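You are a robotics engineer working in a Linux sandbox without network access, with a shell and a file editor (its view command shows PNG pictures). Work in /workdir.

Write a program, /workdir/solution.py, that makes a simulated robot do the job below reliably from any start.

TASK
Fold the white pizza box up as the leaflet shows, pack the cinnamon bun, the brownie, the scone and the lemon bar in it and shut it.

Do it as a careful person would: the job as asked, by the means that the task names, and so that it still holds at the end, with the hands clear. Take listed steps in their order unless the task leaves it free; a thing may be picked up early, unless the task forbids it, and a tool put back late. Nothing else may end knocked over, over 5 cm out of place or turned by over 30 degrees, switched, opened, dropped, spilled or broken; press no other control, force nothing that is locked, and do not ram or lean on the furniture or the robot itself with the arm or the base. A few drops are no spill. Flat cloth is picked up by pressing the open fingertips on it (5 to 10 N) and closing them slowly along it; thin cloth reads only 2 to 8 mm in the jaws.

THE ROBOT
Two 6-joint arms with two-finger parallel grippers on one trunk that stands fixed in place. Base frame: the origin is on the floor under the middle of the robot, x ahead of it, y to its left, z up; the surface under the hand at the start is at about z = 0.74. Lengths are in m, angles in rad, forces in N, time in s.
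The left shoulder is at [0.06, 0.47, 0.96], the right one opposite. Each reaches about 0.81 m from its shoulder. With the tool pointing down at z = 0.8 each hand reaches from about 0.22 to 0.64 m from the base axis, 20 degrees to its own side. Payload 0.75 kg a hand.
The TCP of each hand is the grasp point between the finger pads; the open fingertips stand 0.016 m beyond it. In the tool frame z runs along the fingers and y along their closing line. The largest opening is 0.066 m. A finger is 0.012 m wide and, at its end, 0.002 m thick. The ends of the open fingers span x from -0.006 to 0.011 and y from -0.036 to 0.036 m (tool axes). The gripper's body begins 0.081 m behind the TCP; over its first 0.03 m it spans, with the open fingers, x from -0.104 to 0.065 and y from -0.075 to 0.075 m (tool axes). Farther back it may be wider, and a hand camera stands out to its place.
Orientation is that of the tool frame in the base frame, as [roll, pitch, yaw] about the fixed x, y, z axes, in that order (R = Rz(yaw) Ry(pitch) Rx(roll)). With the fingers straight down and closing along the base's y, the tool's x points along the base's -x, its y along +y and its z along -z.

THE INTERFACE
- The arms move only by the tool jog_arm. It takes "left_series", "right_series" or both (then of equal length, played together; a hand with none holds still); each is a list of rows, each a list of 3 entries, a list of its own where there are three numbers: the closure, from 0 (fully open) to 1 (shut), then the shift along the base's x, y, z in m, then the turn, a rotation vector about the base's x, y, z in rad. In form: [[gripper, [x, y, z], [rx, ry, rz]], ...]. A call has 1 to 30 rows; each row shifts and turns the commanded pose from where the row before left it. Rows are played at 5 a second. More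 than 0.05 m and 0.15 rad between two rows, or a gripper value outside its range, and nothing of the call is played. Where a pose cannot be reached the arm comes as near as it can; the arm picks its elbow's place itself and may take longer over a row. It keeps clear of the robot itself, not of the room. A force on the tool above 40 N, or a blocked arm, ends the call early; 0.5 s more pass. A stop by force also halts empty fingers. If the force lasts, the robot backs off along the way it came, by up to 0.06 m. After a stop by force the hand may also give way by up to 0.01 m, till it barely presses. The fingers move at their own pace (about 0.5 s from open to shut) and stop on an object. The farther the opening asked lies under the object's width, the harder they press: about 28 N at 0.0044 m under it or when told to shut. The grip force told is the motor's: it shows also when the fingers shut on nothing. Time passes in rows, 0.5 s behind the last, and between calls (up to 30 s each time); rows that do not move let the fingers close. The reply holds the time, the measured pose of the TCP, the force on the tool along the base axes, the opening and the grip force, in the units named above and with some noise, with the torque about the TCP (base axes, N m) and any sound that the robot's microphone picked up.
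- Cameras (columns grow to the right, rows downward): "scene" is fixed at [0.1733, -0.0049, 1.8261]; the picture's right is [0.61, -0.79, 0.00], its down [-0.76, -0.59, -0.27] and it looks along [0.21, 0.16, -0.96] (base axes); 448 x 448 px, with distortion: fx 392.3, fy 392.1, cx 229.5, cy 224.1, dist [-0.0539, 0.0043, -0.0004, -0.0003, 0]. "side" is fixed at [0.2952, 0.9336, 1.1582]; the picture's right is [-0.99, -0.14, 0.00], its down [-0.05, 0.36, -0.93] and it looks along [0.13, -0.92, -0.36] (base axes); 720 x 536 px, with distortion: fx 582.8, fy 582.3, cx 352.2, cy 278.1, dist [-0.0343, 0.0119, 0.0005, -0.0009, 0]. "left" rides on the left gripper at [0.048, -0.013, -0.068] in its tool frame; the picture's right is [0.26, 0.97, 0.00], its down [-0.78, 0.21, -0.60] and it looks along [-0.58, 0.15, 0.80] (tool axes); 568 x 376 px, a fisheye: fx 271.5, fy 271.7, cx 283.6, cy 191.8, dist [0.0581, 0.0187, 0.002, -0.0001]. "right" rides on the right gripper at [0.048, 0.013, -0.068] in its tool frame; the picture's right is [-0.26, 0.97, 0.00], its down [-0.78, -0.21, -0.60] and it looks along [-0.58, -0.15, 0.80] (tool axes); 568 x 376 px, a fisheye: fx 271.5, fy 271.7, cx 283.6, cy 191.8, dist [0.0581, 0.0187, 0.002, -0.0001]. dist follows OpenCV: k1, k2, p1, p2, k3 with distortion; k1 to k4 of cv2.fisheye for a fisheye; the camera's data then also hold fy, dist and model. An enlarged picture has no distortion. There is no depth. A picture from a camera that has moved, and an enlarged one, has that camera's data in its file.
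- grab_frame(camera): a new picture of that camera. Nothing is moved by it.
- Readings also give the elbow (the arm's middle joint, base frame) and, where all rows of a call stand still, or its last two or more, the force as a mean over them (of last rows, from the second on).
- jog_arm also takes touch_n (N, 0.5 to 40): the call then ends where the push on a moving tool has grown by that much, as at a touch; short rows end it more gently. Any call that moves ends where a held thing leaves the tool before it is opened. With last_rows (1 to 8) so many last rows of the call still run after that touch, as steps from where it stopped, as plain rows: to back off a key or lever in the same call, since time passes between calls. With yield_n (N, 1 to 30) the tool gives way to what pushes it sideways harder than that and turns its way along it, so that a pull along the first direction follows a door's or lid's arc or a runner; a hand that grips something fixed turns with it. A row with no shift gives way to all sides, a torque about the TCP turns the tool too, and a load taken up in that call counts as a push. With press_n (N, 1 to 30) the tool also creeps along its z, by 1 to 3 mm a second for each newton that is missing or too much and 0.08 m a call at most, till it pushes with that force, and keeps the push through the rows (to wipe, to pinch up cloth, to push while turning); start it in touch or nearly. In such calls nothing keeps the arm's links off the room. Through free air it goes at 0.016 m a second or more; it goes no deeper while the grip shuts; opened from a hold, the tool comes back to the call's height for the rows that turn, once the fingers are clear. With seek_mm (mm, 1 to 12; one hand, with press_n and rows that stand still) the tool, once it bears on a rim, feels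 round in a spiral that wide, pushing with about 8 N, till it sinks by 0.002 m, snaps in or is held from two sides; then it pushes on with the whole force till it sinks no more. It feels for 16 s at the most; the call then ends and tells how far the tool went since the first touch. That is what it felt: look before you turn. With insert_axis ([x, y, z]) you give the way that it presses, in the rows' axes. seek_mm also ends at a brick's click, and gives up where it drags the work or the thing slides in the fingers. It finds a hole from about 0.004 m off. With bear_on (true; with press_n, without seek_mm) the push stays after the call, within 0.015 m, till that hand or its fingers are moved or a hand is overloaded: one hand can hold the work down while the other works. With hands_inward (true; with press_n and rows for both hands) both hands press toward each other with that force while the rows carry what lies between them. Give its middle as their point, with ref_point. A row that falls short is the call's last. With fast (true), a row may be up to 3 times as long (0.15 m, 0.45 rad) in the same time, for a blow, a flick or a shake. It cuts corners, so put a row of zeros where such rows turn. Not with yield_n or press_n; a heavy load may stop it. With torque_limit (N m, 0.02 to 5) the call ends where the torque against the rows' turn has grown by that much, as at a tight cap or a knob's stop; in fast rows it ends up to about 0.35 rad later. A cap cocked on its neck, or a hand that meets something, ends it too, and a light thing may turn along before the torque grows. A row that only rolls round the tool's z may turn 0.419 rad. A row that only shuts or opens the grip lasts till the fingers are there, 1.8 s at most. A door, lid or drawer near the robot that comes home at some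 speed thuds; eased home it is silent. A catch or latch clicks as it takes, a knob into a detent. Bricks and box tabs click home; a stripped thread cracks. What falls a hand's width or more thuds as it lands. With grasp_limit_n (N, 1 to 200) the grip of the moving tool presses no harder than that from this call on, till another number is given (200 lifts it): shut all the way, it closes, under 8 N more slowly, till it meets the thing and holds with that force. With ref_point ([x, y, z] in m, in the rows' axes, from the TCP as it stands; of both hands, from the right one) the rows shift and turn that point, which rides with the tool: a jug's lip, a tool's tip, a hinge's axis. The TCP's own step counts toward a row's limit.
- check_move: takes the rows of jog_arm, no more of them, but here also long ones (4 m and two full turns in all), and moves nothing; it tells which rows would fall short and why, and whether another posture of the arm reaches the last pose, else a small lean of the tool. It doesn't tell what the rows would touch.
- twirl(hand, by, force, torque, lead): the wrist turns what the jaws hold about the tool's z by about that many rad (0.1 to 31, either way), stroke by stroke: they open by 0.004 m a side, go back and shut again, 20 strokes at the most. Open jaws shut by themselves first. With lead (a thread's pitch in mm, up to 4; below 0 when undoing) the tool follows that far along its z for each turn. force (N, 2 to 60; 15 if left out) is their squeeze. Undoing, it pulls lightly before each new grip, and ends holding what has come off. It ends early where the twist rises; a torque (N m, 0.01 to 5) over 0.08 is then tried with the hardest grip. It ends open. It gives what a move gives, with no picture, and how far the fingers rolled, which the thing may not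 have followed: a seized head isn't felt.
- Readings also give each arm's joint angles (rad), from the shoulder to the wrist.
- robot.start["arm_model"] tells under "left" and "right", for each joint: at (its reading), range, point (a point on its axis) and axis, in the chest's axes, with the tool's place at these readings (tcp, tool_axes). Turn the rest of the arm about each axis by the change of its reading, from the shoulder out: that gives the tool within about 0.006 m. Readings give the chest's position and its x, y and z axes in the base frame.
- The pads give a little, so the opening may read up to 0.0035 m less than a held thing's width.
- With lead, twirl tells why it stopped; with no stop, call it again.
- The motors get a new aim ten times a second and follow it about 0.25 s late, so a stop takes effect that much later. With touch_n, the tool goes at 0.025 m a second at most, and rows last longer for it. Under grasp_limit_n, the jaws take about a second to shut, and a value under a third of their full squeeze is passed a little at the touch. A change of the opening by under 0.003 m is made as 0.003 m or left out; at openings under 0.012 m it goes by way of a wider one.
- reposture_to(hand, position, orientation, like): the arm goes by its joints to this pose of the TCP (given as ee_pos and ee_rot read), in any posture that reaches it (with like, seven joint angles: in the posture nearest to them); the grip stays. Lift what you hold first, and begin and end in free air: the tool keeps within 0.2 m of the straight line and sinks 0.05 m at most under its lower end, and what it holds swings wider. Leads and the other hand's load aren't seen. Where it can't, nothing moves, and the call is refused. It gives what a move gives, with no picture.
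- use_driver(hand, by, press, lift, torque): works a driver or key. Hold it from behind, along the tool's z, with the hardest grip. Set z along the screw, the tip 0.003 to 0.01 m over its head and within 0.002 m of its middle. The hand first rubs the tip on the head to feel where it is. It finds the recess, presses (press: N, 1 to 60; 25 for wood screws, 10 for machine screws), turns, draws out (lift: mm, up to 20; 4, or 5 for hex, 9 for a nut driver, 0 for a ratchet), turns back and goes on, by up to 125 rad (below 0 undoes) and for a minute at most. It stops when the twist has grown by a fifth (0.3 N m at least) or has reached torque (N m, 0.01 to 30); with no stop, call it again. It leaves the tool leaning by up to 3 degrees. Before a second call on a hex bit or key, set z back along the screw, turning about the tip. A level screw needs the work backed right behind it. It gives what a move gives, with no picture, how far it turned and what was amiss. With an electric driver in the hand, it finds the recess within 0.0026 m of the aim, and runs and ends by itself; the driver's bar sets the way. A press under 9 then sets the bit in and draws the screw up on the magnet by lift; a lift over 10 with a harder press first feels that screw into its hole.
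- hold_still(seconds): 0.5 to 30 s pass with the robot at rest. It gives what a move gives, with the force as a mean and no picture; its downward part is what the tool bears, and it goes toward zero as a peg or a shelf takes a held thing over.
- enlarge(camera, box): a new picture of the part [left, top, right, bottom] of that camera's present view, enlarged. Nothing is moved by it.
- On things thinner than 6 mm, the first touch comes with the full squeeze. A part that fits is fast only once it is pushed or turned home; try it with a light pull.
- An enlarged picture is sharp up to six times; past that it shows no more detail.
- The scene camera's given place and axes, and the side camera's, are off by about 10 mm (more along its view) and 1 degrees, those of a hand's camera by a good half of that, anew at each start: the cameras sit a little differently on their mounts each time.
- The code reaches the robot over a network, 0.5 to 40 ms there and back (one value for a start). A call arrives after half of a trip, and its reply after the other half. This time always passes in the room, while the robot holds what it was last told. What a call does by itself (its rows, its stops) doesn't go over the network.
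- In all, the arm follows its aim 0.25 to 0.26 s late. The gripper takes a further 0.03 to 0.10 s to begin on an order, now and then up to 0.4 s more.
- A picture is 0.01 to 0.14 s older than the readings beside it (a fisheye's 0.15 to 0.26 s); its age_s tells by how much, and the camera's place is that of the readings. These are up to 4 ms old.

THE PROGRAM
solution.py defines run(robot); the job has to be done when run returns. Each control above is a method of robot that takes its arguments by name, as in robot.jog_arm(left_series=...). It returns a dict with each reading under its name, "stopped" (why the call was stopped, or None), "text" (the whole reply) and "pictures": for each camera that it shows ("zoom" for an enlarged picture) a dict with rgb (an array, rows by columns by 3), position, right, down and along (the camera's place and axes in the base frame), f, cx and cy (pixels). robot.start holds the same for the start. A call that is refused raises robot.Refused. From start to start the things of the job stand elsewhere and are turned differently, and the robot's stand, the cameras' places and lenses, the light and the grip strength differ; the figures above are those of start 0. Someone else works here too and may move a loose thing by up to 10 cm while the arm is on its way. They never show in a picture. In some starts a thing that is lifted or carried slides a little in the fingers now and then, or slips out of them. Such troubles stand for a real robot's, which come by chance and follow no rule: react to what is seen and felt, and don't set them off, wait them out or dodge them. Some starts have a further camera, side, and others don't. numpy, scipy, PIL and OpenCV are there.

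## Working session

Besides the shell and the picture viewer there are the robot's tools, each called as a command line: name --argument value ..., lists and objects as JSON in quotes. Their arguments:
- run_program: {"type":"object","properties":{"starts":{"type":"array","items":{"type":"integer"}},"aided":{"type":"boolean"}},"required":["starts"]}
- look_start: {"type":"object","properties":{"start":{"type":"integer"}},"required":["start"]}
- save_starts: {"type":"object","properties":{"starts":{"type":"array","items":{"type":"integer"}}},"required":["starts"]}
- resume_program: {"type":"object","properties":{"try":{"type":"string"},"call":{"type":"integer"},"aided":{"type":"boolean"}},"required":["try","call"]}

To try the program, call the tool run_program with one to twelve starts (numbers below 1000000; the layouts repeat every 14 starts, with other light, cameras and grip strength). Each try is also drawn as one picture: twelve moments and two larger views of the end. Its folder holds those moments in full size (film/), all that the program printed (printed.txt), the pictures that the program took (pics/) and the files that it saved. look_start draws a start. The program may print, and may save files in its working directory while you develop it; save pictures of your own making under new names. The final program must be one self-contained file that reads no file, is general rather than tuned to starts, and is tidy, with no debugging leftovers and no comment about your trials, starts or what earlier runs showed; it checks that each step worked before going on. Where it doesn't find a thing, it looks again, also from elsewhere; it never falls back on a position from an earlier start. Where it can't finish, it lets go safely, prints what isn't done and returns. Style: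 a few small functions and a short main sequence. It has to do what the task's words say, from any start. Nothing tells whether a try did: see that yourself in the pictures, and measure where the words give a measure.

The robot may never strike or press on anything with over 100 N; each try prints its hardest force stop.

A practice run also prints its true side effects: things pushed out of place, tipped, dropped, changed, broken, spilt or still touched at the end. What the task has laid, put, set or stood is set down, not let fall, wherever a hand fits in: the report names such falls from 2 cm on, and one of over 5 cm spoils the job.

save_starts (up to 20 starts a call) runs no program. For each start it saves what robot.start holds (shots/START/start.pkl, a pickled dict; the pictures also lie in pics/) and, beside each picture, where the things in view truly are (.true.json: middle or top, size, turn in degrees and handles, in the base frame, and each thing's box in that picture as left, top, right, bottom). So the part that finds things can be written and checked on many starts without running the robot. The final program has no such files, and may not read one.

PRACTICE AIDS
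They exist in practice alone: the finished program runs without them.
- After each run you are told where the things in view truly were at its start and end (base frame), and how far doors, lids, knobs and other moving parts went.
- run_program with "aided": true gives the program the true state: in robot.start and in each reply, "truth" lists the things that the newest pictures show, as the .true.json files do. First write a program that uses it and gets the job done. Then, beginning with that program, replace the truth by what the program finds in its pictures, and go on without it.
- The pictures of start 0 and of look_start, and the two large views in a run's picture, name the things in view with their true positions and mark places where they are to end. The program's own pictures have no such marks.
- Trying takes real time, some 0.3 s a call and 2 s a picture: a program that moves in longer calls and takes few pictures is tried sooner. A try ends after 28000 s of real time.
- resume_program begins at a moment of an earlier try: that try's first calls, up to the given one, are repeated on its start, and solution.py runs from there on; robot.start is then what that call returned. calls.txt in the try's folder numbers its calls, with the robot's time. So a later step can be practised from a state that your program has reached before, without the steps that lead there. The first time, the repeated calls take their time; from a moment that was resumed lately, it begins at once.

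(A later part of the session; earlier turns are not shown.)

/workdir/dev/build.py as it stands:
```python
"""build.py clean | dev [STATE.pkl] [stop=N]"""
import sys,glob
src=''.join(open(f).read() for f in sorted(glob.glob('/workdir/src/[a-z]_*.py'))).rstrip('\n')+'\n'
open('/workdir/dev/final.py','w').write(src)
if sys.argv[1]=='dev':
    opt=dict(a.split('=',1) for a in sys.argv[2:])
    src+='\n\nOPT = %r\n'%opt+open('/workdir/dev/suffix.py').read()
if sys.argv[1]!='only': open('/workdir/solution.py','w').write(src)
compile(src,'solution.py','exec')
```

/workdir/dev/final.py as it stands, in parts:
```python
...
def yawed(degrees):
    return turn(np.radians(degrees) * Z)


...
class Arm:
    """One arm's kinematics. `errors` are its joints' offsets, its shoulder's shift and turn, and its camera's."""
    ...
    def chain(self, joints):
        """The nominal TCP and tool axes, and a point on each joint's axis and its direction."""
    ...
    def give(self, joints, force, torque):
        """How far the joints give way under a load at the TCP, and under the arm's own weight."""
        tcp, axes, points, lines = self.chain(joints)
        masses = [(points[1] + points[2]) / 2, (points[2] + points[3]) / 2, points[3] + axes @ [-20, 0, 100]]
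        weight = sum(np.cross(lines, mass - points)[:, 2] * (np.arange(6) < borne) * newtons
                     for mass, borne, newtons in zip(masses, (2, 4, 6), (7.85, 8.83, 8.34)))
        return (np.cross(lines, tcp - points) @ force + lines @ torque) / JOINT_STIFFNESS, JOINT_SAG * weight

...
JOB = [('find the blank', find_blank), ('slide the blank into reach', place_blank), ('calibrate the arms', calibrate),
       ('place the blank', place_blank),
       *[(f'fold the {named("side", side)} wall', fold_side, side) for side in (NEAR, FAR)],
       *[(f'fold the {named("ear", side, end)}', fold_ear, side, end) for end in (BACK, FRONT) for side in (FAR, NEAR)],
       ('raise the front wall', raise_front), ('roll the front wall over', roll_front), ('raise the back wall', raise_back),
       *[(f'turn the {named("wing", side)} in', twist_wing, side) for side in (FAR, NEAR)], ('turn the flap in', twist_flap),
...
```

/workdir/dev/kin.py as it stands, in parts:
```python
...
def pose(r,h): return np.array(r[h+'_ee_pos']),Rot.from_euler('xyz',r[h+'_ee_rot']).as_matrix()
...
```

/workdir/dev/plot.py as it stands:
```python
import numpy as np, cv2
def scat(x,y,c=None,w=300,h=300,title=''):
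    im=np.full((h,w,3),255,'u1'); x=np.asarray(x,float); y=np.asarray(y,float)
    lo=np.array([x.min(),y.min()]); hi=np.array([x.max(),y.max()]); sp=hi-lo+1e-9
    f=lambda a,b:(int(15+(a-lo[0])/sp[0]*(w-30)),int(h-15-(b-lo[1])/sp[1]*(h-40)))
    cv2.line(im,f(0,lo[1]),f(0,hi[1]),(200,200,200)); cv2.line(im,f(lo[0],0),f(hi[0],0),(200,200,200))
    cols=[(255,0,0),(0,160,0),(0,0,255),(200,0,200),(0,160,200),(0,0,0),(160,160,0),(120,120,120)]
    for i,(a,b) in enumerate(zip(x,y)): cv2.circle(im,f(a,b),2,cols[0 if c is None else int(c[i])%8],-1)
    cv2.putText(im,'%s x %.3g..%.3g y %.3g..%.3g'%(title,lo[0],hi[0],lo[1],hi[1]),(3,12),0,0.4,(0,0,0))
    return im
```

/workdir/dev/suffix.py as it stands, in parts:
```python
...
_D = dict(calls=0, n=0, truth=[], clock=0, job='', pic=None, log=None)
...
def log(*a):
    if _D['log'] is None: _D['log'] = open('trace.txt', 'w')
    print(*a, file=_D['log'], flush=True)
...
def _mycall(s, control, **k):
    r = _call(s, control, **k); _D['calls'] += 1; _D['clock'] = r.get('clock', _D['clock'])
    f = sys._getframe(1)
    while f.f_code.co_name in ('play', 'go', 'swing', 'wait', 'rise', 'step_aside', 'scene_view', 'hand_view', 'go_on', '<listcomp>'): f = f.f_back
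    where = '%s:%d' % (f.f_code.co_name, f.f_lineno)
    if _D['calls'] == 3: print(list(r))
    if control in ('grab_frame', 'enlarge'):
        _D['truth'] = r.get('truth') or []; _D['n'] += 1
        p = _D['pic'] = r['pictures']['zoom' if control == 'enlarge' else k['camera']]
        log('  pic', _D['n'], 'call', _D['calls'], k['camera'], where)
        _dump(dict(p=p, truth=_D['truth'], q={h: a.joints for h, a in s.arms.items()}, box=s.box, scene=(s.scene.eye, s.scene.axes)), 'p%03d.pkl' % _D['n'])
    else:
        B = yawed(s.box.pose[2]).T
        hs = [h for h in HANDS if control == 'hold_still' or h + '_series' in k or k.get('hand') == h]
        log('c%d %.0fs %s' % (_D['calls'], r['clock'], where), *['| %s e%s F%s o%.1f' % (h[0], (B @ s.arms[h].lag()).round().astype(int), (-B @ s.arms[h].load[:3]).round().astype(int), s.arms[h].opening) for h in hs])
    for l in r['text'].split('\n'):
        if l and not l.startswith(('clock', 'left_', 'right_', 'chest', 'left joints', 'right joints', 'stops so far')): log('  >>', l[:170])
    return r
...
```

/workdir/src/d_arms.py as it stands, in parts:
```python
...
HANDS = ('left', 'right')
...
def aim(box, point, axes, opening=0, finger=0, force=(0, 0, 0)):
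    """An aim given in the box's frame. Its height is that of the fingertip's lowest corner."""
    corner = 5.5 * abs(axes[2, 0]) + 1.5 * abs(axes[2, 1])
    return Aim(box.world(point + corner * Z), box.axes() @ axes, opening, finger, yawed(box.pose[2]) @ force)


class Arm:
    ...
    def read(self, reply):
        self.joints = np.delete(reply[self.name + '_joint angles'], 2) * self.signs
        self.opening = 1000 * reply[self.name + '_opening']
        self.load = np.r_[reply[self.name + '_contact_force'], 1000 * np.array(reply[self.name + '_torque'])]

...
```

```bash
cd /workdir; grep -l "^in .*| r" runs/0[0-4]*/printed.txt | tail -12 | tr '\n' ' '; f=$(grep -l "upsideN" runs/0*/printed.txt | tail -1); echo $f; grep -E "^(slid|down|in|up|over) |side" $f | sed -e 's/  */ /g' | cut -c1-170 | head -40; head -30 dev/an6.py | cut -c1-220; sed -n 190,215p runs/059_start15/trace.txt | head -0
```

```text
runs/021_start1/printed.txt runs/023_start1/printed.txt runs/025_start1/printed.txt runs/026_start1/printed.txt runs/027_start1/printed.txt runs/038_start1/printed.txt runs/039_start1/printed.txt runs/040_start1/printed.txt runs/041_start1/printed.txt runs/041_start1/printed.txt
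down 18.4 | l err [-0.3 1.1 -0.5] F [ -4 5 -22] op 49.9 g [-2 2 -1] | r err [-3.4 -3.9 -0.7] F [ 2 2 -14] op 66.0 g [-1 1 2]
in 19.5 | l err [-1. 1.4 -0.7] F [ -7 1 -23] op 49.9 g [-2 2 -2] | r err [ 2.2 -2.4 0.2] F [14 7 -9] op 66.0 g [0 7 7]
up 21.7 | l err [-1.1 1.2 -0.5] F [ -7 0 -25] op 49.9 g [-5 2 -5] | r err [ 0.5 -3.3 -1. ] F [13 3 5] op 66.0 g [-4 0 -3]
up 23.1 | l err [-1.1 1.2 -0.5] F [ -6 1 -25] op 49.9 g [ 0 4 -4] | r err [ 1.6 -3.6 0.3] F [13 2 0] op 66.0 g [-2 -2 -4]
 T1 upsideN [ 399.9 -140.4 -0.9] sideN=35 
 T2 restsideN [ 399.8 -140.6 -0.9] sideN=12 
over 35.1 | l err [ 0.6 1.5 -1. ] F [ -4 -1 -25] op 49.9 g [-5 0 -4] | r err [3.5 1.4 4.7] F [ 6 3 -12] op 20.0 g [ 1 -1 4]
 T3 oversideN [ 401.3 -140.2 -0.6] earNb=-39 earNf=-39 sideN=149 
 T4 donesideN [ 401.7 -140.2 -0.5] earNb=-17 earNf=-17 sideN=86 
down 43.2 | l err [-0. 2.1 -1.3] F [ 2 -2 -23] op 43.9 g [8 1 5] | r err [-2.3 -2.1 1. ] F [ 2 2 -14] op 64.7 g [-2 -3 -2]
in 44.4 | l err [ 0.3 1.6 -0.4] F [ 3 2 -12] op 44.2 g [-6 -2 1] | r err [-1.4 -2. 1.7] F [-20 -4 -3] op 66.0 g [-6 -4 -5]
up 46.5 | l err [-0.6 2.1 -0.8] F [ 6 -1 -13] op 44.2 g [1 0 5] | r err [-5.1 -7.9 -6.2] F [-13 1 4] op 66.0 g [-1 -4 -5]
up 47.8 | l err [-0.6 2.1 -0.8] F [ 6 -1 -14] op 44.2 g [1 1 2] | r err [-4.6 -8.1 -5.3] F [-15 1 3] op 66.0 g [-3 -3 -5]
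 T5 upsideF [ 393.8 -140.9 -3.5] earNb=-17 earNf=-17 sideF=25 sideN=86 
 T6 restsideF [ 393.1 -141. -3.8] earNb=-17 earNf=-17 sideF=6 sideN=86 
over 59.8 | l err [ 2.7 1.7 -0.8] F [ 3 1 -17] op 44.5 g [ 1 4 -5] | r err [2.1 1. 5.6] F [ -5 0 -15] op 20.0 g [-4 1 1]
 T7 oversideF [ 386.8 -142.7 -6.8] earFb=-27 earFf=-27 earNb=-17 earNf=-17 sideF=146 sideN=86 
 T8 donesideF [ 384.7 -143.5 -7.8] earFb=-10 earFf=-10 earNb=-17 earNf=-17 sideF=84 sideN=86 
MARK sides call 35
 T9 AearFb [ 384.8 -143.7 -7.7] earFb=113 earFf=-10 earNb=-17 earNf=-17 sideF=84 sideN=86 
 T10 BearFb [ 384.7 -143.8 -7.8] earFb=61 earFf=-10 earNf=-17 sideF=83 sideN=86 
 T11 pinearFb [ 384.9 -143.8 -7.7] earFb=153 earFf=-10 earNb=-17 earNf=-17 sideF=87 sideN=86 
 T12 doneearFb [ 385.1 -143.7 -7.6] earFb=88 earFf=-10 earNf=-17 sideF=83 sideN=86 
 T13 AearNb [ 385. -143.8 -7.6] earFb=88 earFf=-10 earNb=115 earNf=-17 sideF=83 sideN=86 
 T14 BearNb [ 385. -143.9 -7.6] earFf=-10 earNb=62 earNf=-17 sideF=83 sideN=83 
 T15 pinearNb [ 385.1 -144. -7.6] earFb=88 earFf=-10 earNb=152 earNf=-17 sideF=83 sideN=89 
 T16 doneearNb [ 385. -143.9 -7.6] earFb=88 earFf=-10 earNb=87 earNf=-17 sideF=83 sideN=83 
 T17 shift [394.9 -82.2 -7.2] earFb=88 earFf=-10 earNb=87 earNf=-17 sideF=83 sideN=83 
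 T18 AearFf [395.3 -81.9 -7.2] earFb=88 earFf=108 earNb=87 earNf=-17 sideF=82 sideN=83 
 T19 BearFf [395.5 -81.8 -7.1] earFb=88 earFf=58 earNb=87 earNf=-17 sideF=82 sideN=83 
 T20 pinearFf [395.3 -81.5 -7.1] earFb=88 earFf=154 earNb=87 earNf=-17 sideF=83 sideN=83 
 T21 doneearFf [395.4 -81.4 -7.1] earFb=88 earFf=87 earNb=87 earNf=-17 sideF=84 sideN=83 
 T22 AearNf [395.5 -81.4 -7.1] earFb=88 earFf=87 earNb=87 earNf=111 sideF=84 sideN=85 
 T23 BearNf [395.7 -81.4 -7. ] earFb=88 earFf=87 earNb=87 earNf=61 sideF=84 sideN=84 
 T24 pinearNf [395.7 -81.3 -7. ] earFb=88 earFf=87 earNb=87 earNf=153 sideF=84 sideN=89 
 T25 doneearNf [395.9 -81.4 -6.9] earFb=88 earFf=87 earNb=87 earNf=88 sideF=84 sideN=83 
 T26 tiltfront [398.8 -66.1 -6.5] back=-1 earFb=88 earFf=87 earNb=87 earNf=87 front=31 sideF=84 sideN=85 tilt 31
 T27 restfront [397.9 -72.2 -8.6] earFb=88 earFf=87 earNb=87 earNf=87 front=13 sideF=84 sideN=83 
 T28 90front [398.3 -72.2 -8.3] earFb=88 earFf=91 earNb=87 earNf=91 front=90 inner=4 rim=6 sideF=83 sideN=83 
 T29 51front [398.5 -72.2 -8.4] earFb=88 earFf=87 earNb=87 earNf=88 front=48 inner=1 rim=1 sideF=83 sideN=83 
import sys; sys.path.append('dev')
from lib1 import *
import glob
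from plot import *
ims=[]
for k,h in enumerate(H):
    E=[];T=[];G=[];D=[]
    for f in sorted(glob.glob('runs/0*/log.pkl')):
        if '007' in f or int(f[5:8])<4: continue
        for e in pickle.load(open(f,'rb')):
            r=e['r']; q=joints(r,h); qc=ik(h,*e['cmd'][h])
            if qc is None or e.get('tag')=='sync' or np.abs(q-qc).max()>0.2: continue
            t=jac(h,q).T@np.r_[r[h+'_contact_force'],r[h+'_torque']]
            E.append(q-qc+SAG*grav(h,q));T.append(t);D.append(int(f[5:8]))
    E,T=map(np.array,(E,T))
    ims.append(np.hstack([scat(E[:,j]*1000,T[:,j],D,title=str(j)) for j in range(5)]))
cv2.imwrite("tmp/m.png",np.vstack(ims))
```

```bash
cd /workdir; python3 - <<'EOF'
s=open('dev/suffix.py').read()
s=s.replace("    if _D['calls'] == 3: print(list(r))\n","")
s=s.replace("        B = yawed(s.box.pose[2]).T\n","""        B = yawed(s.box.pose[2]).T
        with open('log.pkl', 'ab') as out: pickle.dump(dict(call=_D['calls'], where=where, control=control, moved=[h for h in HANDS if h + '_series' in k], stopped=r['stopped'], clock=r['clock'],
            **{h: dict(q=a.joints, cmd=tuple(a.commanded), load=a.load, wanted=a.wanted, sent=a.sent, heading=a.heading, force=a.aim.force, errors=a.errors.copy()) for h, a in s.arms.items()}), out)
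""")
s=s.replace("'stops so far'))","'stops so far', 'taken')) and 'of its own' not in l")
open('dev/suffix.py','w').write(s)
EOF
cat > tmp/t.sh <<'EOF'
#!/bin/bash
# t.sh RUNPREFIX FROMJOB TOJOB [regex]
for d in /workdir/runs/$1*; do echo "## $(basename $d)"; awk -v a=$2 -v b=$3 '/^JOB/{j=$2} j>=a && j<=b' $d/trace.txt | grep -v "^  pic" | grep -E "${4:-.}" | sed -e 's/\[ */[/g' -e 's/  */ /g' -e 's/ [0-9.]*s$//' | cut -c1-170; done
EOF
chmod +x tmp/t.sh; python3 dev/build.py dev stop=5
```

```text
(no output)
```

run_program --starts '[15,16,19]' --aided true

```text
start 15: the program ran to its end; ended at 243 s after 179 calls; force stops 0; side effects: none; picture: runs/060_start15/film.png
truly, at the start (base frame, m): white pizza box middle [0.39, 0.006, 0.741], turned 180.0 degrees; cinnamon bun middle [0.442, 0.301, 0.762], turned 17.0 degrees; white pizza box inside top [0.39, 0.004, 0.743], turned 180.0 degrees; brownie middle [0.356, 0.277, 0.761], turned 23.0 degrees; scone middle [0.328, 0.365, 0.763], turned 37.0 degrees; lemon bar middle [0.414, 0.39, 0.76], turned 102.0 degrees; white pizza box right side middle [0.287, 0.006, 0.741], turned to -0.0 degrees (shut 90.0, open 0.0); white pizza box right front ear middle [0.288, 0.114, 0.741], turned to -0.0 degrees (shut 90.0, open 0.0); white pizza box front wall middle [0.39, 0.113, 0.741], turned to -0.0 degrees (shut 90.0, open 0.0); white pizza box right back ear middle [0.287, -0.101, 0.741], turned to 0.0 degrees (shut 90.0, open 0.0); white pizza box wall top middle [0.39, 0.142, 0.741], turned to -0.0 degrees (shut 90.0, open 0.0); white pizza box back wall middle [0.389, -0.101, 0.741], turned to -0.0 degrees (shut 90.0, open 0.0); white pizza box inner wall middle [0.39, 0.171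, 0.741], turned to 0.0 degrees (shut 90.0, open 0.0); white pizza box left side middle [0.492, 0.006, 0.741], turned to -0.0 degrees (shut 90.0, open 0.0); bun board middle [0.385, 0.333, 0.745], turned -163.0 degrees; white pizza box left front ear middle [0.492, 0.114, 0.741], turned to -0.0 degrees (shut 90.0, open 0.0)
truly, at the end (base frame, m): white pizza box middle [0.4, -0.153, 0.742], turned -179.0 degrees; cinnamon bun middle [0.442, 0.301, 0.762], turned 17.0 degrees; white pizza box inside top [0.4, -0.155, 0.743], turned -179.0 degrees; brownie middle [0.356, 0.277, 0.761], turned 23.0 degrees; scone middle [0.328, 0.365, 0.763], turned 37.0 degrees; lemon bar middle [0.414, 0.39, 0.76], turned 102.0 degrees; white pizza box right lid wing middle [0.313, -0.368, 0.742], turned to 0.0 degrees (shut 90.0, open 0.0); white pizza box lid flap middle [0.407, -0.459, 0.741], turned to 0.0 degrees (shut 90.0, open 0.0); white pizza box right back ear middle [0.313, -0.259, 0.767], turned to -25.0 degrees (shut 90.0, open 0.0); bun board middle [0.385, 0.333, 0.745], turned -163.0 degrees; white pizza box lid middle [0.405, -0.362, 0.741], turned to 0.0 degrees (shut 90.0, open 0.0); white pizza box back wall middle [0.402, -0.26, 0.741], turned to -0.0 degrees (shut 90.0, open 0.0); white pizza box left lid wing middle [0.497, -0.363, 0.742], turned to 0.0 degrees (shut 90.0, open 0.0); white pizza box right side middle [0.323, -0.155, 0.767], turned to 89.2 degrees (shut 90.0, open 0.0); white pizza box left back ear middle [0.504, -0.257, 0.742], turned to 0.0 degrees (shut 90.0, open 0.0)
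truly, parts that move: white pizza box right side turns from 90 (shut) to 0 (open) degrees: -0 at the start, -0 to 152.6 on the way, 89.2 at the end; white pizza box right front ear turns from 90 (shut) to 0 (open) degrees: -0 at the start, -51.1 to -0 on the way, -25 at the end; white pizza box front wall turns from 90 (shut) to 0 (open) degrees: -0 at the start, -0 to -0 on the way, 0 at the end; white pizza box right back ear turns from 90 (shut) to 0 (open) degrees: 0 at the start, -51 to 0 on the way, -25 at the end; white pizza box wall top turns from 90 (shut) to 0 (open) degrees: -0 at the start, -0.1 to 0.2 on the way, -0.1 at the end; white pizza box back wall turns from 90 (shut) to 0 (open) degrees: -0 at the start, -0 to -0 on the way, -0 at the end; white pizza box inner wall turns from 90 (shut) to 0 (open) degrees: 0 at the start, 0 to 0.1 on the way, 0.1 at the end; white pizza box left side turns from 90 (shut) to 0 (open) degrees: -0 at the start, -0 to -0 on the way, 0 at the end
Could not calibrate the arms yet.
stopped as asked

start 16: the program ran to its end; ended at 196 s after 130 calls; force stops 0; side effects: none; picture: runs/060_start16/film.png
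truly, at the start (base frame, m): white pizza box middle [0.418, -0.05, 0.741], turned 150.0 degrees; cinnamon bun middle [0.378, 0.405, 0.762], turned 90.0 degrees; white pizza box inside top [0.417, -0.051, 0.743], turned 150.0 degrees; brownie middle [0.376, 0.316, 0.761], turned 96.0 degrees; scone middle [0.284, 0.315, 0.763], turned 110.0 degrees; lemon bar middle [0.285, 0.404, 0.76], turned 175.0 degrees; white pizza box right side middle [0.329, 0.002, 0.741], turned to -0.0 degrees (shut 90.0, open 0.0); white pizza box right front ear middle [0.384, 0.094, 0.741], turned to -0.0 degrees (shut 90.0, open 0.0); white pizza box right back ear middle [0.275, -0.09, 0.741], turned to 0.0 degrees (shut 90.0, open 0.0); white pizza box front wall middle [0.472, 0.043, 0.741], turned to -0.0 degrees (shut 90.0, open 0.0); white pizza box back wall middle [0.363, -0.143, 0.741], turned to -0.0 degrees (shut 90.0, open 0.0); bun board middle [0.331, 0.36, 0.745], turned -90.0 degrees; white pizza box wall top middle [0.486, 0.067, 0.741], turned to -0.0 degrees (shut 90.0, open 0.0); white pizza box right lid wing middle [0.231, -0.187, 0.741], turned to 0.0 degrees (shut 90.0, open 0.0); white pizza box inner wall middle [0.501, 0.092, 0.741], turned to 0.0 degrees (shut 90.0, open 0.0); white pizza box left side middle [0.506, -0.102, 0.741], turned to -0.0 degrees (shut 90.0, open 0.0)
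truly, at the end (base frame, m): white pizza box middle [0.408, -0.154, 0.742], turned 178.0 degrees; cinnamon bun middle [0.378, 0.405, 0.762], turned 90.0 degrees; white pizza box inside top [0.408, -0.155, 0.743], turned 178.0 degrees; brownie middle [0.376, 0.316, 0.761], turned 96.0 degrees; scone middle [0.284, 0.315, 0.763], turned 110.0 degrees; lemon bar middle [0.285, 0.404, 0.76], turned 175.0 degrees; bun board middle [0.331, 0.36, 0.745], turned -90.0 degrees; white pizza box right lid wing middle [0.308, -0.362, 0.742], turned to 0.0 degrees (shut 90.0, open 0.0); white pizza box lid flap middle [0.396, -0.46, 0.741], turned to 0.0 degrees (shut 90.0, open 0.0); white pizza box right back ear middle [0.314, -0.254, 0.767], turned to -27.1 degrees (shut 90.0, open 0.0); white pizza box lid middle [0.399, -0.363, 0.741], turned to 0.0 degrees (shut 90.0, open 0.0); white pizza box back wall middle [0.403, -0.261, 0.742], turned to -0.0 degrees (shut 90.0, open 0.0); white pizza box left lid wing middle [0.491, -0.37, 0.742], turned to 0.0 degrees (shut 90.0, open 0.0); towel middle [0.518, 0.535, 0.756], its own corners [[0.572, 0.636, 0.745], [0.435, 0.614, 0.742], [0.442, 0.417, 0.743], [0.594, 0.466, 0.741]], 26% lying open; white pizza box right side middle [0.331, -0.151, 0.767], turned to 89.8 degrees (shut 90.0, open 0.0); white pizza box left back ear middle [0.505, -0.264, 0.742], turned to 0.0 degrees (shut 90.0, open 0.0)
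truly, parts that move: white pizza box right side turns from 90 (shut) to 0 (open) degrees: -0 at the start, -0 to 153.5 on the way, 89.8 at the end; white pizza box right front ear turns from 90 (shut) to 0 (open) degrees: -0 at the start, -54.1 to -0 on the way, -27.1 at the end; white pizza box right back ear turns from 90 (shut) to 0 (open) degrees: 0 at the start, -54.1 to 0 on the way, -27.1 at the end; white pizza box front wall turns from 90 (shut) to 0 (open) degrees: -0 at the start, -0 to -0 on the way, 0 at the end; white pizza box back wall turns from 90 (shut) to 0 (open) degrees: -0 at the start, -0 to -0 on the way, -0 at the end; white pizza box wall top turns from 90 (shut) to 0 (open) degrees: -0 at the start, -0.2 to 0.2 on the way, -0 at the end; white pizza box right lid wing turns from 90 (shut) to 0 (open) degrees: 0 at the start, 0 to 0 on the way, 0 at the end; white pizza box inner wall turns from 90 (shut) to 0 (open) degrees: 0 at the start, 0 to 0.2 on the way, 0 at the end
stopped as asked

start 19: the program ran to its end; ended at 158 s after 111 calls; force stops 0; side effects: none; picture: runs/060_start19/film.png
truly, at the start (base frame, m): white pizza box middle [0.471, -0.064, 0.741], turned -162.0 degrees; cinnamon bun middle [0.458, 0.333, 0.762], turned 99.0 degrees; white pizza box inside top [0.471, -0.066, 0.743], turned -162.0 degrees; brownie middle [0.47, 0.245, 0.761], turned 105.0 degrees; scone middle [0.379, 0.23, 0.763], turned 119.0 degrees; lemon bar middle [0.366, 0.318, 0.76], turned -176.0 degrees; white pizza box right front ear middle [0.34, 0.006, 0.741], turned to -0.0 degrees (shut 90.0, open 0.0); white pizza box right side middle [0.374, -0.096, 0.741], turned to -0.0 degrees (shut 90.0,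 open 0.0); bun board middle [0.418, 0.281, 0.745], turned -81.0 degrees; white pizza box front wall middle [0.437, 0.038, 0.741], turned to -0.0 degrees (shut 90.0, open 0.0); white pizza box wall top middle [0.428, 0.065, 0.741], turned to -0.0 degrees (shut 90.0, open 0.0); white pizza box inner wall middle [0.419, 0.092, 0.741], turned to 0.0 degrees (shut 90.0, open 0.0); white pizza box right back ear middle [0.408, -0.198, 0.741], turned to 0.0 degrees (shut 90.0, open 0.0); towel middle [0.618, 0.485, 0.756], its own corners [[0.672, 0.586, 0.745], [0.535, 0.565, 0.742], [0.542, 0.367, 0.743], [0.694, 0.416, 0.741]], 26% lying open; white pizza box back wall middle [0.505, -0.166, 0.741], turned to -0.0 degrees (shut 90.0, open 0.0); white pizza box left front ear middle [0.534, 0.07, 0.741], turned to -0.0 degrees (shut 90.0, open 0.0)
truly, at the end (base frame, m): white pizza box middle [0.409, -0.159, 0.742], turned -178.0 degrees; cinnamon bun middle [0.458, 0.333, 0.762], turned 99.0 degrees; white pizza box inside top [0.409, -0.161, 0.743], turned -178.0 degrees; brownie middle [0.47, 0.245, 0.761], turned 105.0 degrees; scone middle [0.379, 0.23, 0.763], turned 119.0 degrees; lemon bar middle [0.366, 0.318, 0.76], turned -176.0 degrees; white pizza box right lid wing middle [0.323, -0.374, 0.742], turned to 0.0 degrees (shut 90.0, open 0.0); white pizza box right back ear middle [0.322, -0.265, 0.767], turned to -27.6 degrees (shut 90.0, open 0.0); white pizza box lid flap middle [0.418, -0.465, 0.742], turned to 0.0 degrees (shut 90.0, open 0.0); white pizza box lid middle [0.415, -0.368, 0.741], turned to -0.0 degrees (shut 90.0, open 0.0); bun board middle [0.418, 0.281, 0.745], turned -81.0 degrees; white pizza box back wall middle [0.412, -0.266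, 0.741], turned to -0.0 degrees (shut 90.0, open 0.0); white pizza box left lid wing middle [0.507, -0.369, 0.742], turned to 0.0 degrees (shut 90.0, open 0.0); white pizza box right side middle [0.332, -0.161, 0.767], turned to 89.9 degrees (shut 90.0, open 0.0)
truly, parts that move: white pizza box right front ear turns from 90 (shut) to 0 (open) degrees: -0 at the start, -55 to -0 on the way, -27.6 at the end; white pizza box right side turns from 90 (shut) to 0 (open) degrees: -0 at the start, -0 to 153.7 on the way, 89.9 at the end; white pizza box front wall turns from 90 (shut) to 0 (open) degrees: -0 at the start, -0 to -0 on the way, 0 at the end; white pizza box wall top turns from 90 (shut) to 0 (open) degrees: -0 at the start, -0.1 to -0 on the way, -0.1 at the end; white pizza box inner wall turns from 90 (shut) to 0 (open) degrees: 0 at the start, 0 to 0.1 on the way, 0.1 at the end; white pizza box right back ear turns from 90 (shut) to 0 (open) degrees: 0 at the start, -55 to 0 on the way, -27.6 at the end; white pizza box back wall turns from 90 (shut) to 0 (open) degrees: -0 at the start, -0 to -0 on the way, -0 at the end; white pizza box left front ear turns from 90 (shut) to 0 (open) degrees: -0 at the start, -0 to -0 on the way, 0 at the end
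stopped as asked
```

```bash
cd /workdir; tmp/t.sh 060 2 2 "fit_arms|^ +left|^ +right|False|!!| L[0-9]"; tmp/t.sh 060 4 4 "87[245689]|L[0-9]|!!"; cat > tmp/a.py <<'EOF'
import sys; sys.path.append('/workdir/dev')
from final import *
import pickle,glob,kin
from plot import *
np.set_printoptions(linewidth=200,precision=1,suppress=True)
def load(f):
    out=[]
    with open(f,'rb') as h:
        while True:
            try: out.append(pickle.load(h))
            except EOFError: return out
st=pickle.load(open('/workdir/shots/1/start.pkl','rb')); ims=[]
for h in HANDS:
    a=Arm(h,st); ALL=[]
    for k,d in enumerate(sorted(glob.glob('runs/060*'))):
        R=[]
        for e in load(d+'/log.pkl'):
            s=e[h]; qc=kin.ik(h,s['cmd'][0]/1000,s['cmd'][1])
            if e['control']=='reposture_to' or e['stopped']: continue
            tcp,ax,P,L=a.chain(s['q']); T=np.cross(L,tcp-P)@s['load'][:3]+L@s['load'][3:]
            g=a.give(s['q'],np.zeros(3),np.zeros(3))[1]
            free=np.linalg.norm(s['force'])<0.1 and h in e['moved']
            R.append(np.r_[(s['q']-qc)*1000,T/1000,g*1000,s['heading'],(s['q']-s['sent'])*1000,free,k])
        R=np.array(R); ALL.append(R); print(h,d[-2:],end=' ')
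        for j in range(6):
            A=np.c_[R[:,j],R[:,12+j],np.ones(len(R))]; c=np.linalg.lstsq(A,R[:,6+j],rcond=None)[0]; F=R[:,30]>0
            c2=np.linalg.lstsq(np.c_[R[F,18+j],np.ones(F.sum())],R[F,24+j],rcond=None)[0]
            print('| K%.0f s%.1f n%.2f over %.1f,%.1f sd%.1f'%(-c[0]*1000,c[1]/c[0],np.std(A@c-R[:,6+j]),*c2,np.std(R[F,24+j]-c2[0]*R[F,18+j])),end='')
        print()
    R=np.vstack(ALL); F=R[:,30]>0
    ims.append(np.hstack([scat(R[F,j]+R[F,12+j],R[F,6+j],R[F,31].astype(int),title=str(j)) for j in range(5)]))
cv2.imwrite('tmp/m.png',np.vstack(ims))
EOF
python3 tmp/a.py
```

```text
## 060_start15
 L10 [402.8 -153.8 2. ] moved [0.4 0.3 -0. ] mis 0.01 err [9.8 -26.8 -1. ]
 L31 [403.1 -154.2 2. ] moved [0.3 -0.3 -0. ] mis 0.01 err [10.1 -27.2 -1. ]
 fit_arms 5.66 20 gauge [-7.4 25.6 0.2]
 left [-29.4 7.9 4.4 69.2 -60.2 -24. -3.6 -2.8 -0.8 -3.1 -7. -1.2 -4.3 -1.8 3.1 -1.5 -14.3 -0.5]
 right [-22.8 4. 9.2 48.7 16.1 -3.6 4.8 -0.8 -0.3 3.4 -8.9 -0.9 -5. -0. 4.6 -0.1 -3. -0.2]
 !! not yet
 L32 [395.4 -128.4 2.2] moved [-0.3 0.2 0.1] mis 0.01 err [2.4 -1.4 -0.8]
 L53 [395.3 -128.3 2.2] moved [-0.1 0.1 0. ] mis 0.01 err [2.3 -1.3 -0.8]
 fit_arms 0.14 20 gauge [-0. -0.1 -0.4]
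 left [-31.7 4.8 -6.1 71.5 -55.8 -21.2 -2.4 -0.5 -0.4 0.6 1.2 -1.3 -5. -1.7 4.1 0.2 -11.3 0.1]
 right [-28.2 4.1 7.8 48.3 16.8 -2.3 2.4 0.6 -0.9 3.8 -8.3 -1.1 -5. 0.2 4.3 -0. -3.2 -0.3]
## 060_start16
 L14 [394.6 -147.7 -5. ] moved [-0.1 -0.2 0. ] mis 0.01 err [-14.4 -21.7 0. ]
 L35 [394.6 -147.7 -5. ] moved [-0.1 -0.1 0. ] mis 0.01 err [-14.4 -21.7 0. ]
 fit_arms 0.16 20 gauge [9.7 23.5 -0. ]
 left [-6.1 1.9 6.5 35.9 31.3 4.5 0.4 -2.8 -0.4 1.9 -2.9 -0.2 7. -0.5 2. 8.2 7.4 -0.1]
 right [-0.3 -1.8 -7. 11.1 22. -41.6 -2. -0.6 -1.5 2. 5.2 -0. -1.3 0.4 -0. 1.4 4. -1.1]
## 060_start19
 L8 [411. -146.7 3.4] moved [0.1 -0.6 0. ] mis 0.01 err [-12. 3.3 -0.6]
 L29 [410.9 -146.8 3.5] moved [-0.1 -0.1 0.1] mis 0.01 err [-12.1 3.2 -0.5]
 fit_arms 0.14 20 gauge [13.6 -3.7 0.4]
 left [-4.3 4.2 -4. 6.9 -9.1 -17.1 0.7 -0.3 0.2 0.7 -0.7 -0.2 2.6 -5.2 -4.1 7.7 -2.2 0.4]
 right [2.1 3.1 -4.3 -22.4 -5.7 10.3 -2.8 0.9 -0.4 -1.6 0.6 0.1 9.4 2.8 -14.4 -0.3 -13.9 0.2]
## 060_start15
 L59 [398.3 -150.7 0.1] moved [0.2 -0.2 -0.1] mis 0.01 err [2.3 -1.7 -0.9]
c166 213s fold_side:872 | l e[-1 2 0] F[2 -5 -27] o49.4 | r e[-3 -4 -2] F[0 0 -2] o65.9
c167 214s fold_side:874 | r e[-4 -4 0] F[2 1 -19] o65.9
c168 215s fold_side:875 | l e[-1 3 -1] F[-8 -1 -26] o49.4 | r e[1 -4 0] F[14 6 -9] o65.9
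c169 217s fold_side:876 | r e[1 -4 0] F[13 3 4] o65.9
c170 218s fold_side:878 | r e[1 -4 1] F[13 4 2] o65.9
c171 220s fold_side:879 | l e[0 3 0] F[-7 1 -25] o49.6 | r e[1 -5 1] F[12 3 0] o65.9
 L60 [399.9 -152.7 0.2] moved [1.6 -2. 0.1] mis 0.01 err [2.9 -1.7 -0.8] NS=14/14
 L61 [402.3 -154.2 0.5] moved [2.5 -1.5 0.3] mis 0.02 err [2.3 -1.2 -0.5] NS=82/89 NBE=0/-25
## 060_start16
 L41 [399.5 -148.4 -2.7] moved [-0.2 -0. 0.1] mis 0.02 err [-4.5 2.6 0.3]
c117 166s fold_side:872 | l e[-1 3 1] F[-1 -4 -30] o50.1 | r e[-1 -2 -1] F[-1 -1 -1] o66.0
c118 167s fold_side:874 | r e[-3 -3 0] F[2 2 -16] o66.0
c119 168s fold_side:875 | l e[-1 3 1] F[0 -6 -24] o50.1 | r e[0 -2 0] F[15 7 -11] o66.0
c120 170s fold_side:876 | r e[0 -2 -1] F[14 3 5] o66.0
c121 171s fold_side:878 | r e[1 -2 2] F[14 4 0] o66.0
c122 173s fold_side:879 | l e[0 4 0] F[1 -8 -26] o50.1 | r e[1 -2 2] F[14 5 -1] o66.0
 L42 [400.2 -148.7 -2.7] moved [0.8 -0.2 0. ] mis 0.01 err [-3.8 2.3 0.3] NS=15/15
 L43 [403.8 -151.6 -2.2] moved [3.6 -2.9 0.4] mis 0.02 err [-4.2 2.4 -0.2] NS=80/90 NBE=0/-27
## 060_start19
 L35 [404.6 -154.9 0.9] moved [-0.2 -0.2 -0.1] mis 0.09 err [0.6 0.1 -0.1]
c98 128s fold_side:872 | l e[-2 3 0] F[9 -12 -30] o49.9 | r e[-3 -2 -2] F[-1 0 -2] o66.0
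c99 129s fold_side:874 | r e[-3 -4 0] F[3 3 -19] o66.0
c100 130s fold_side:875 | l e[-2 4 -1] F[-3 -8 -28] o49.9 | r e[1 -2 1] F[15 5 -14] o66.0
c101 132s fold_side:876 | r e[0 -3 -2] F[14 2 5] o66.0
c102 133s fold_side:878 | r e[1 -3 0] F[14 4 1] o66.0
c103 135s fold_side:879 | l e[0 4 1] F[-1 -7 -28] o49.9 | r e[1 -2 1] F[14 4 0] o66.0
 L36 [406.7 -156.3 0.9] moved [2.1 -1.4 0. ] mis 0.08 err [0.7 -0.3 -0.1] NS=13/14
 L37 [410.1 -159.3 1.4] moved [3.5 -3. 0.4] mis 0.02 err [1.1 -0.3 -0.6] NS=82/90 NBE=0/-28
left 15 | K-56 s0.0 n0.55 over -2.7,-3.0 sd23.8| K-201 s0.6 n1.95 over -8.9,3.8 sd48.0| K-184 s-1.7 n1.65 over -6.6,-1.8 sd32.7| K-43 s2.1 n0.25 over -7.3,-6.8 sd25.5| K-37 s-0.3 n0.95 over -6.8,-6.8 sd27.1| K-3 s0.0 n0.09 over -27.6,-27.9 sd113.3
left 16 | K-64 s0.0 n0.45 over -1.6,-2.7 sd18.3| K-209 s0.5 n2.07 over -6.7,2.0 sd35.7| K-191 s-1.9 n1.14 over -3.9,-1.4 sd26.0| K-50 s1.3 n0.25 over -3.2,-4.0 sd18.6| K-15 s7.5 n0.91 over -2.1,-5.1 sd18.2| K-8 s0.0 n0.06 over -11.3,-13.0 sd82.1
left 19 | K-74 s0.0 n0.42 over -4.6,-3.4 sd25.5| K-206 s0.7 n1.82 over -7.8,4.0 sd46.1| K-229 s3.8 n1.35 over -4.5,-2.6 sd31.0| K-42 s1.2 n0.22 over -4.4,-5.7 sd22.6| K-39 s-3.1 n0.81 over -5.2,-7.4 sd28.3| K-7 s0.0 n0.05 over -23.2,-23.4 sd114.1
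right 15 | K-57 s0.0 n0.40 over -0.5,1.8 sd4.1| K-117 s1.0 n1.31 over 2.9,-3.4 sd4.2| K-135 s1.3 n0.77 over 1.3,3.2 sd5.1| K-27 s0.9 n0.24 over 1.4,-0.7 sd4.7| K-53 s7.8 n0.64 over 1.2,-0.2 sd5.0| K-5 s0.0 n0.04 over 0.9,-0.3 sd6.0
right 16 | K-66 s0.0 n0.32 over -18.4,13.9 sd48.3| K-163 s0.8 n1.40 over -4.5,-5.9 sd22.3| K-178 s1.7 n0.62 over -3.9,1.2 sd24.4| K-28 s-0.4 n0.24 over -75.5,-55.2 sd208.5| K-67 s4.6 n0.62 over -17.8,-10.2 sd59.3| K-6 s0.0 n0.04 over -151.7,3.2 sd521.9
right 19 | K-67 s0.0 n0.34 over -1.2,-1.3 sd2.7| K-153 s0.9 n1.39 over 3.1,-1.4 sd3.5| K-180 s0.2 n0.74 over 3.6,0.1 sd3.9| K-21 s-0.7 n0.30 over 0.1,-0.4 sd5.3| K-84 s5.0 n0.64 over -0.9,1.1 sd4.4| K-6 s0.0 n0.07 over -0.5,-2.4 sd5.5
```

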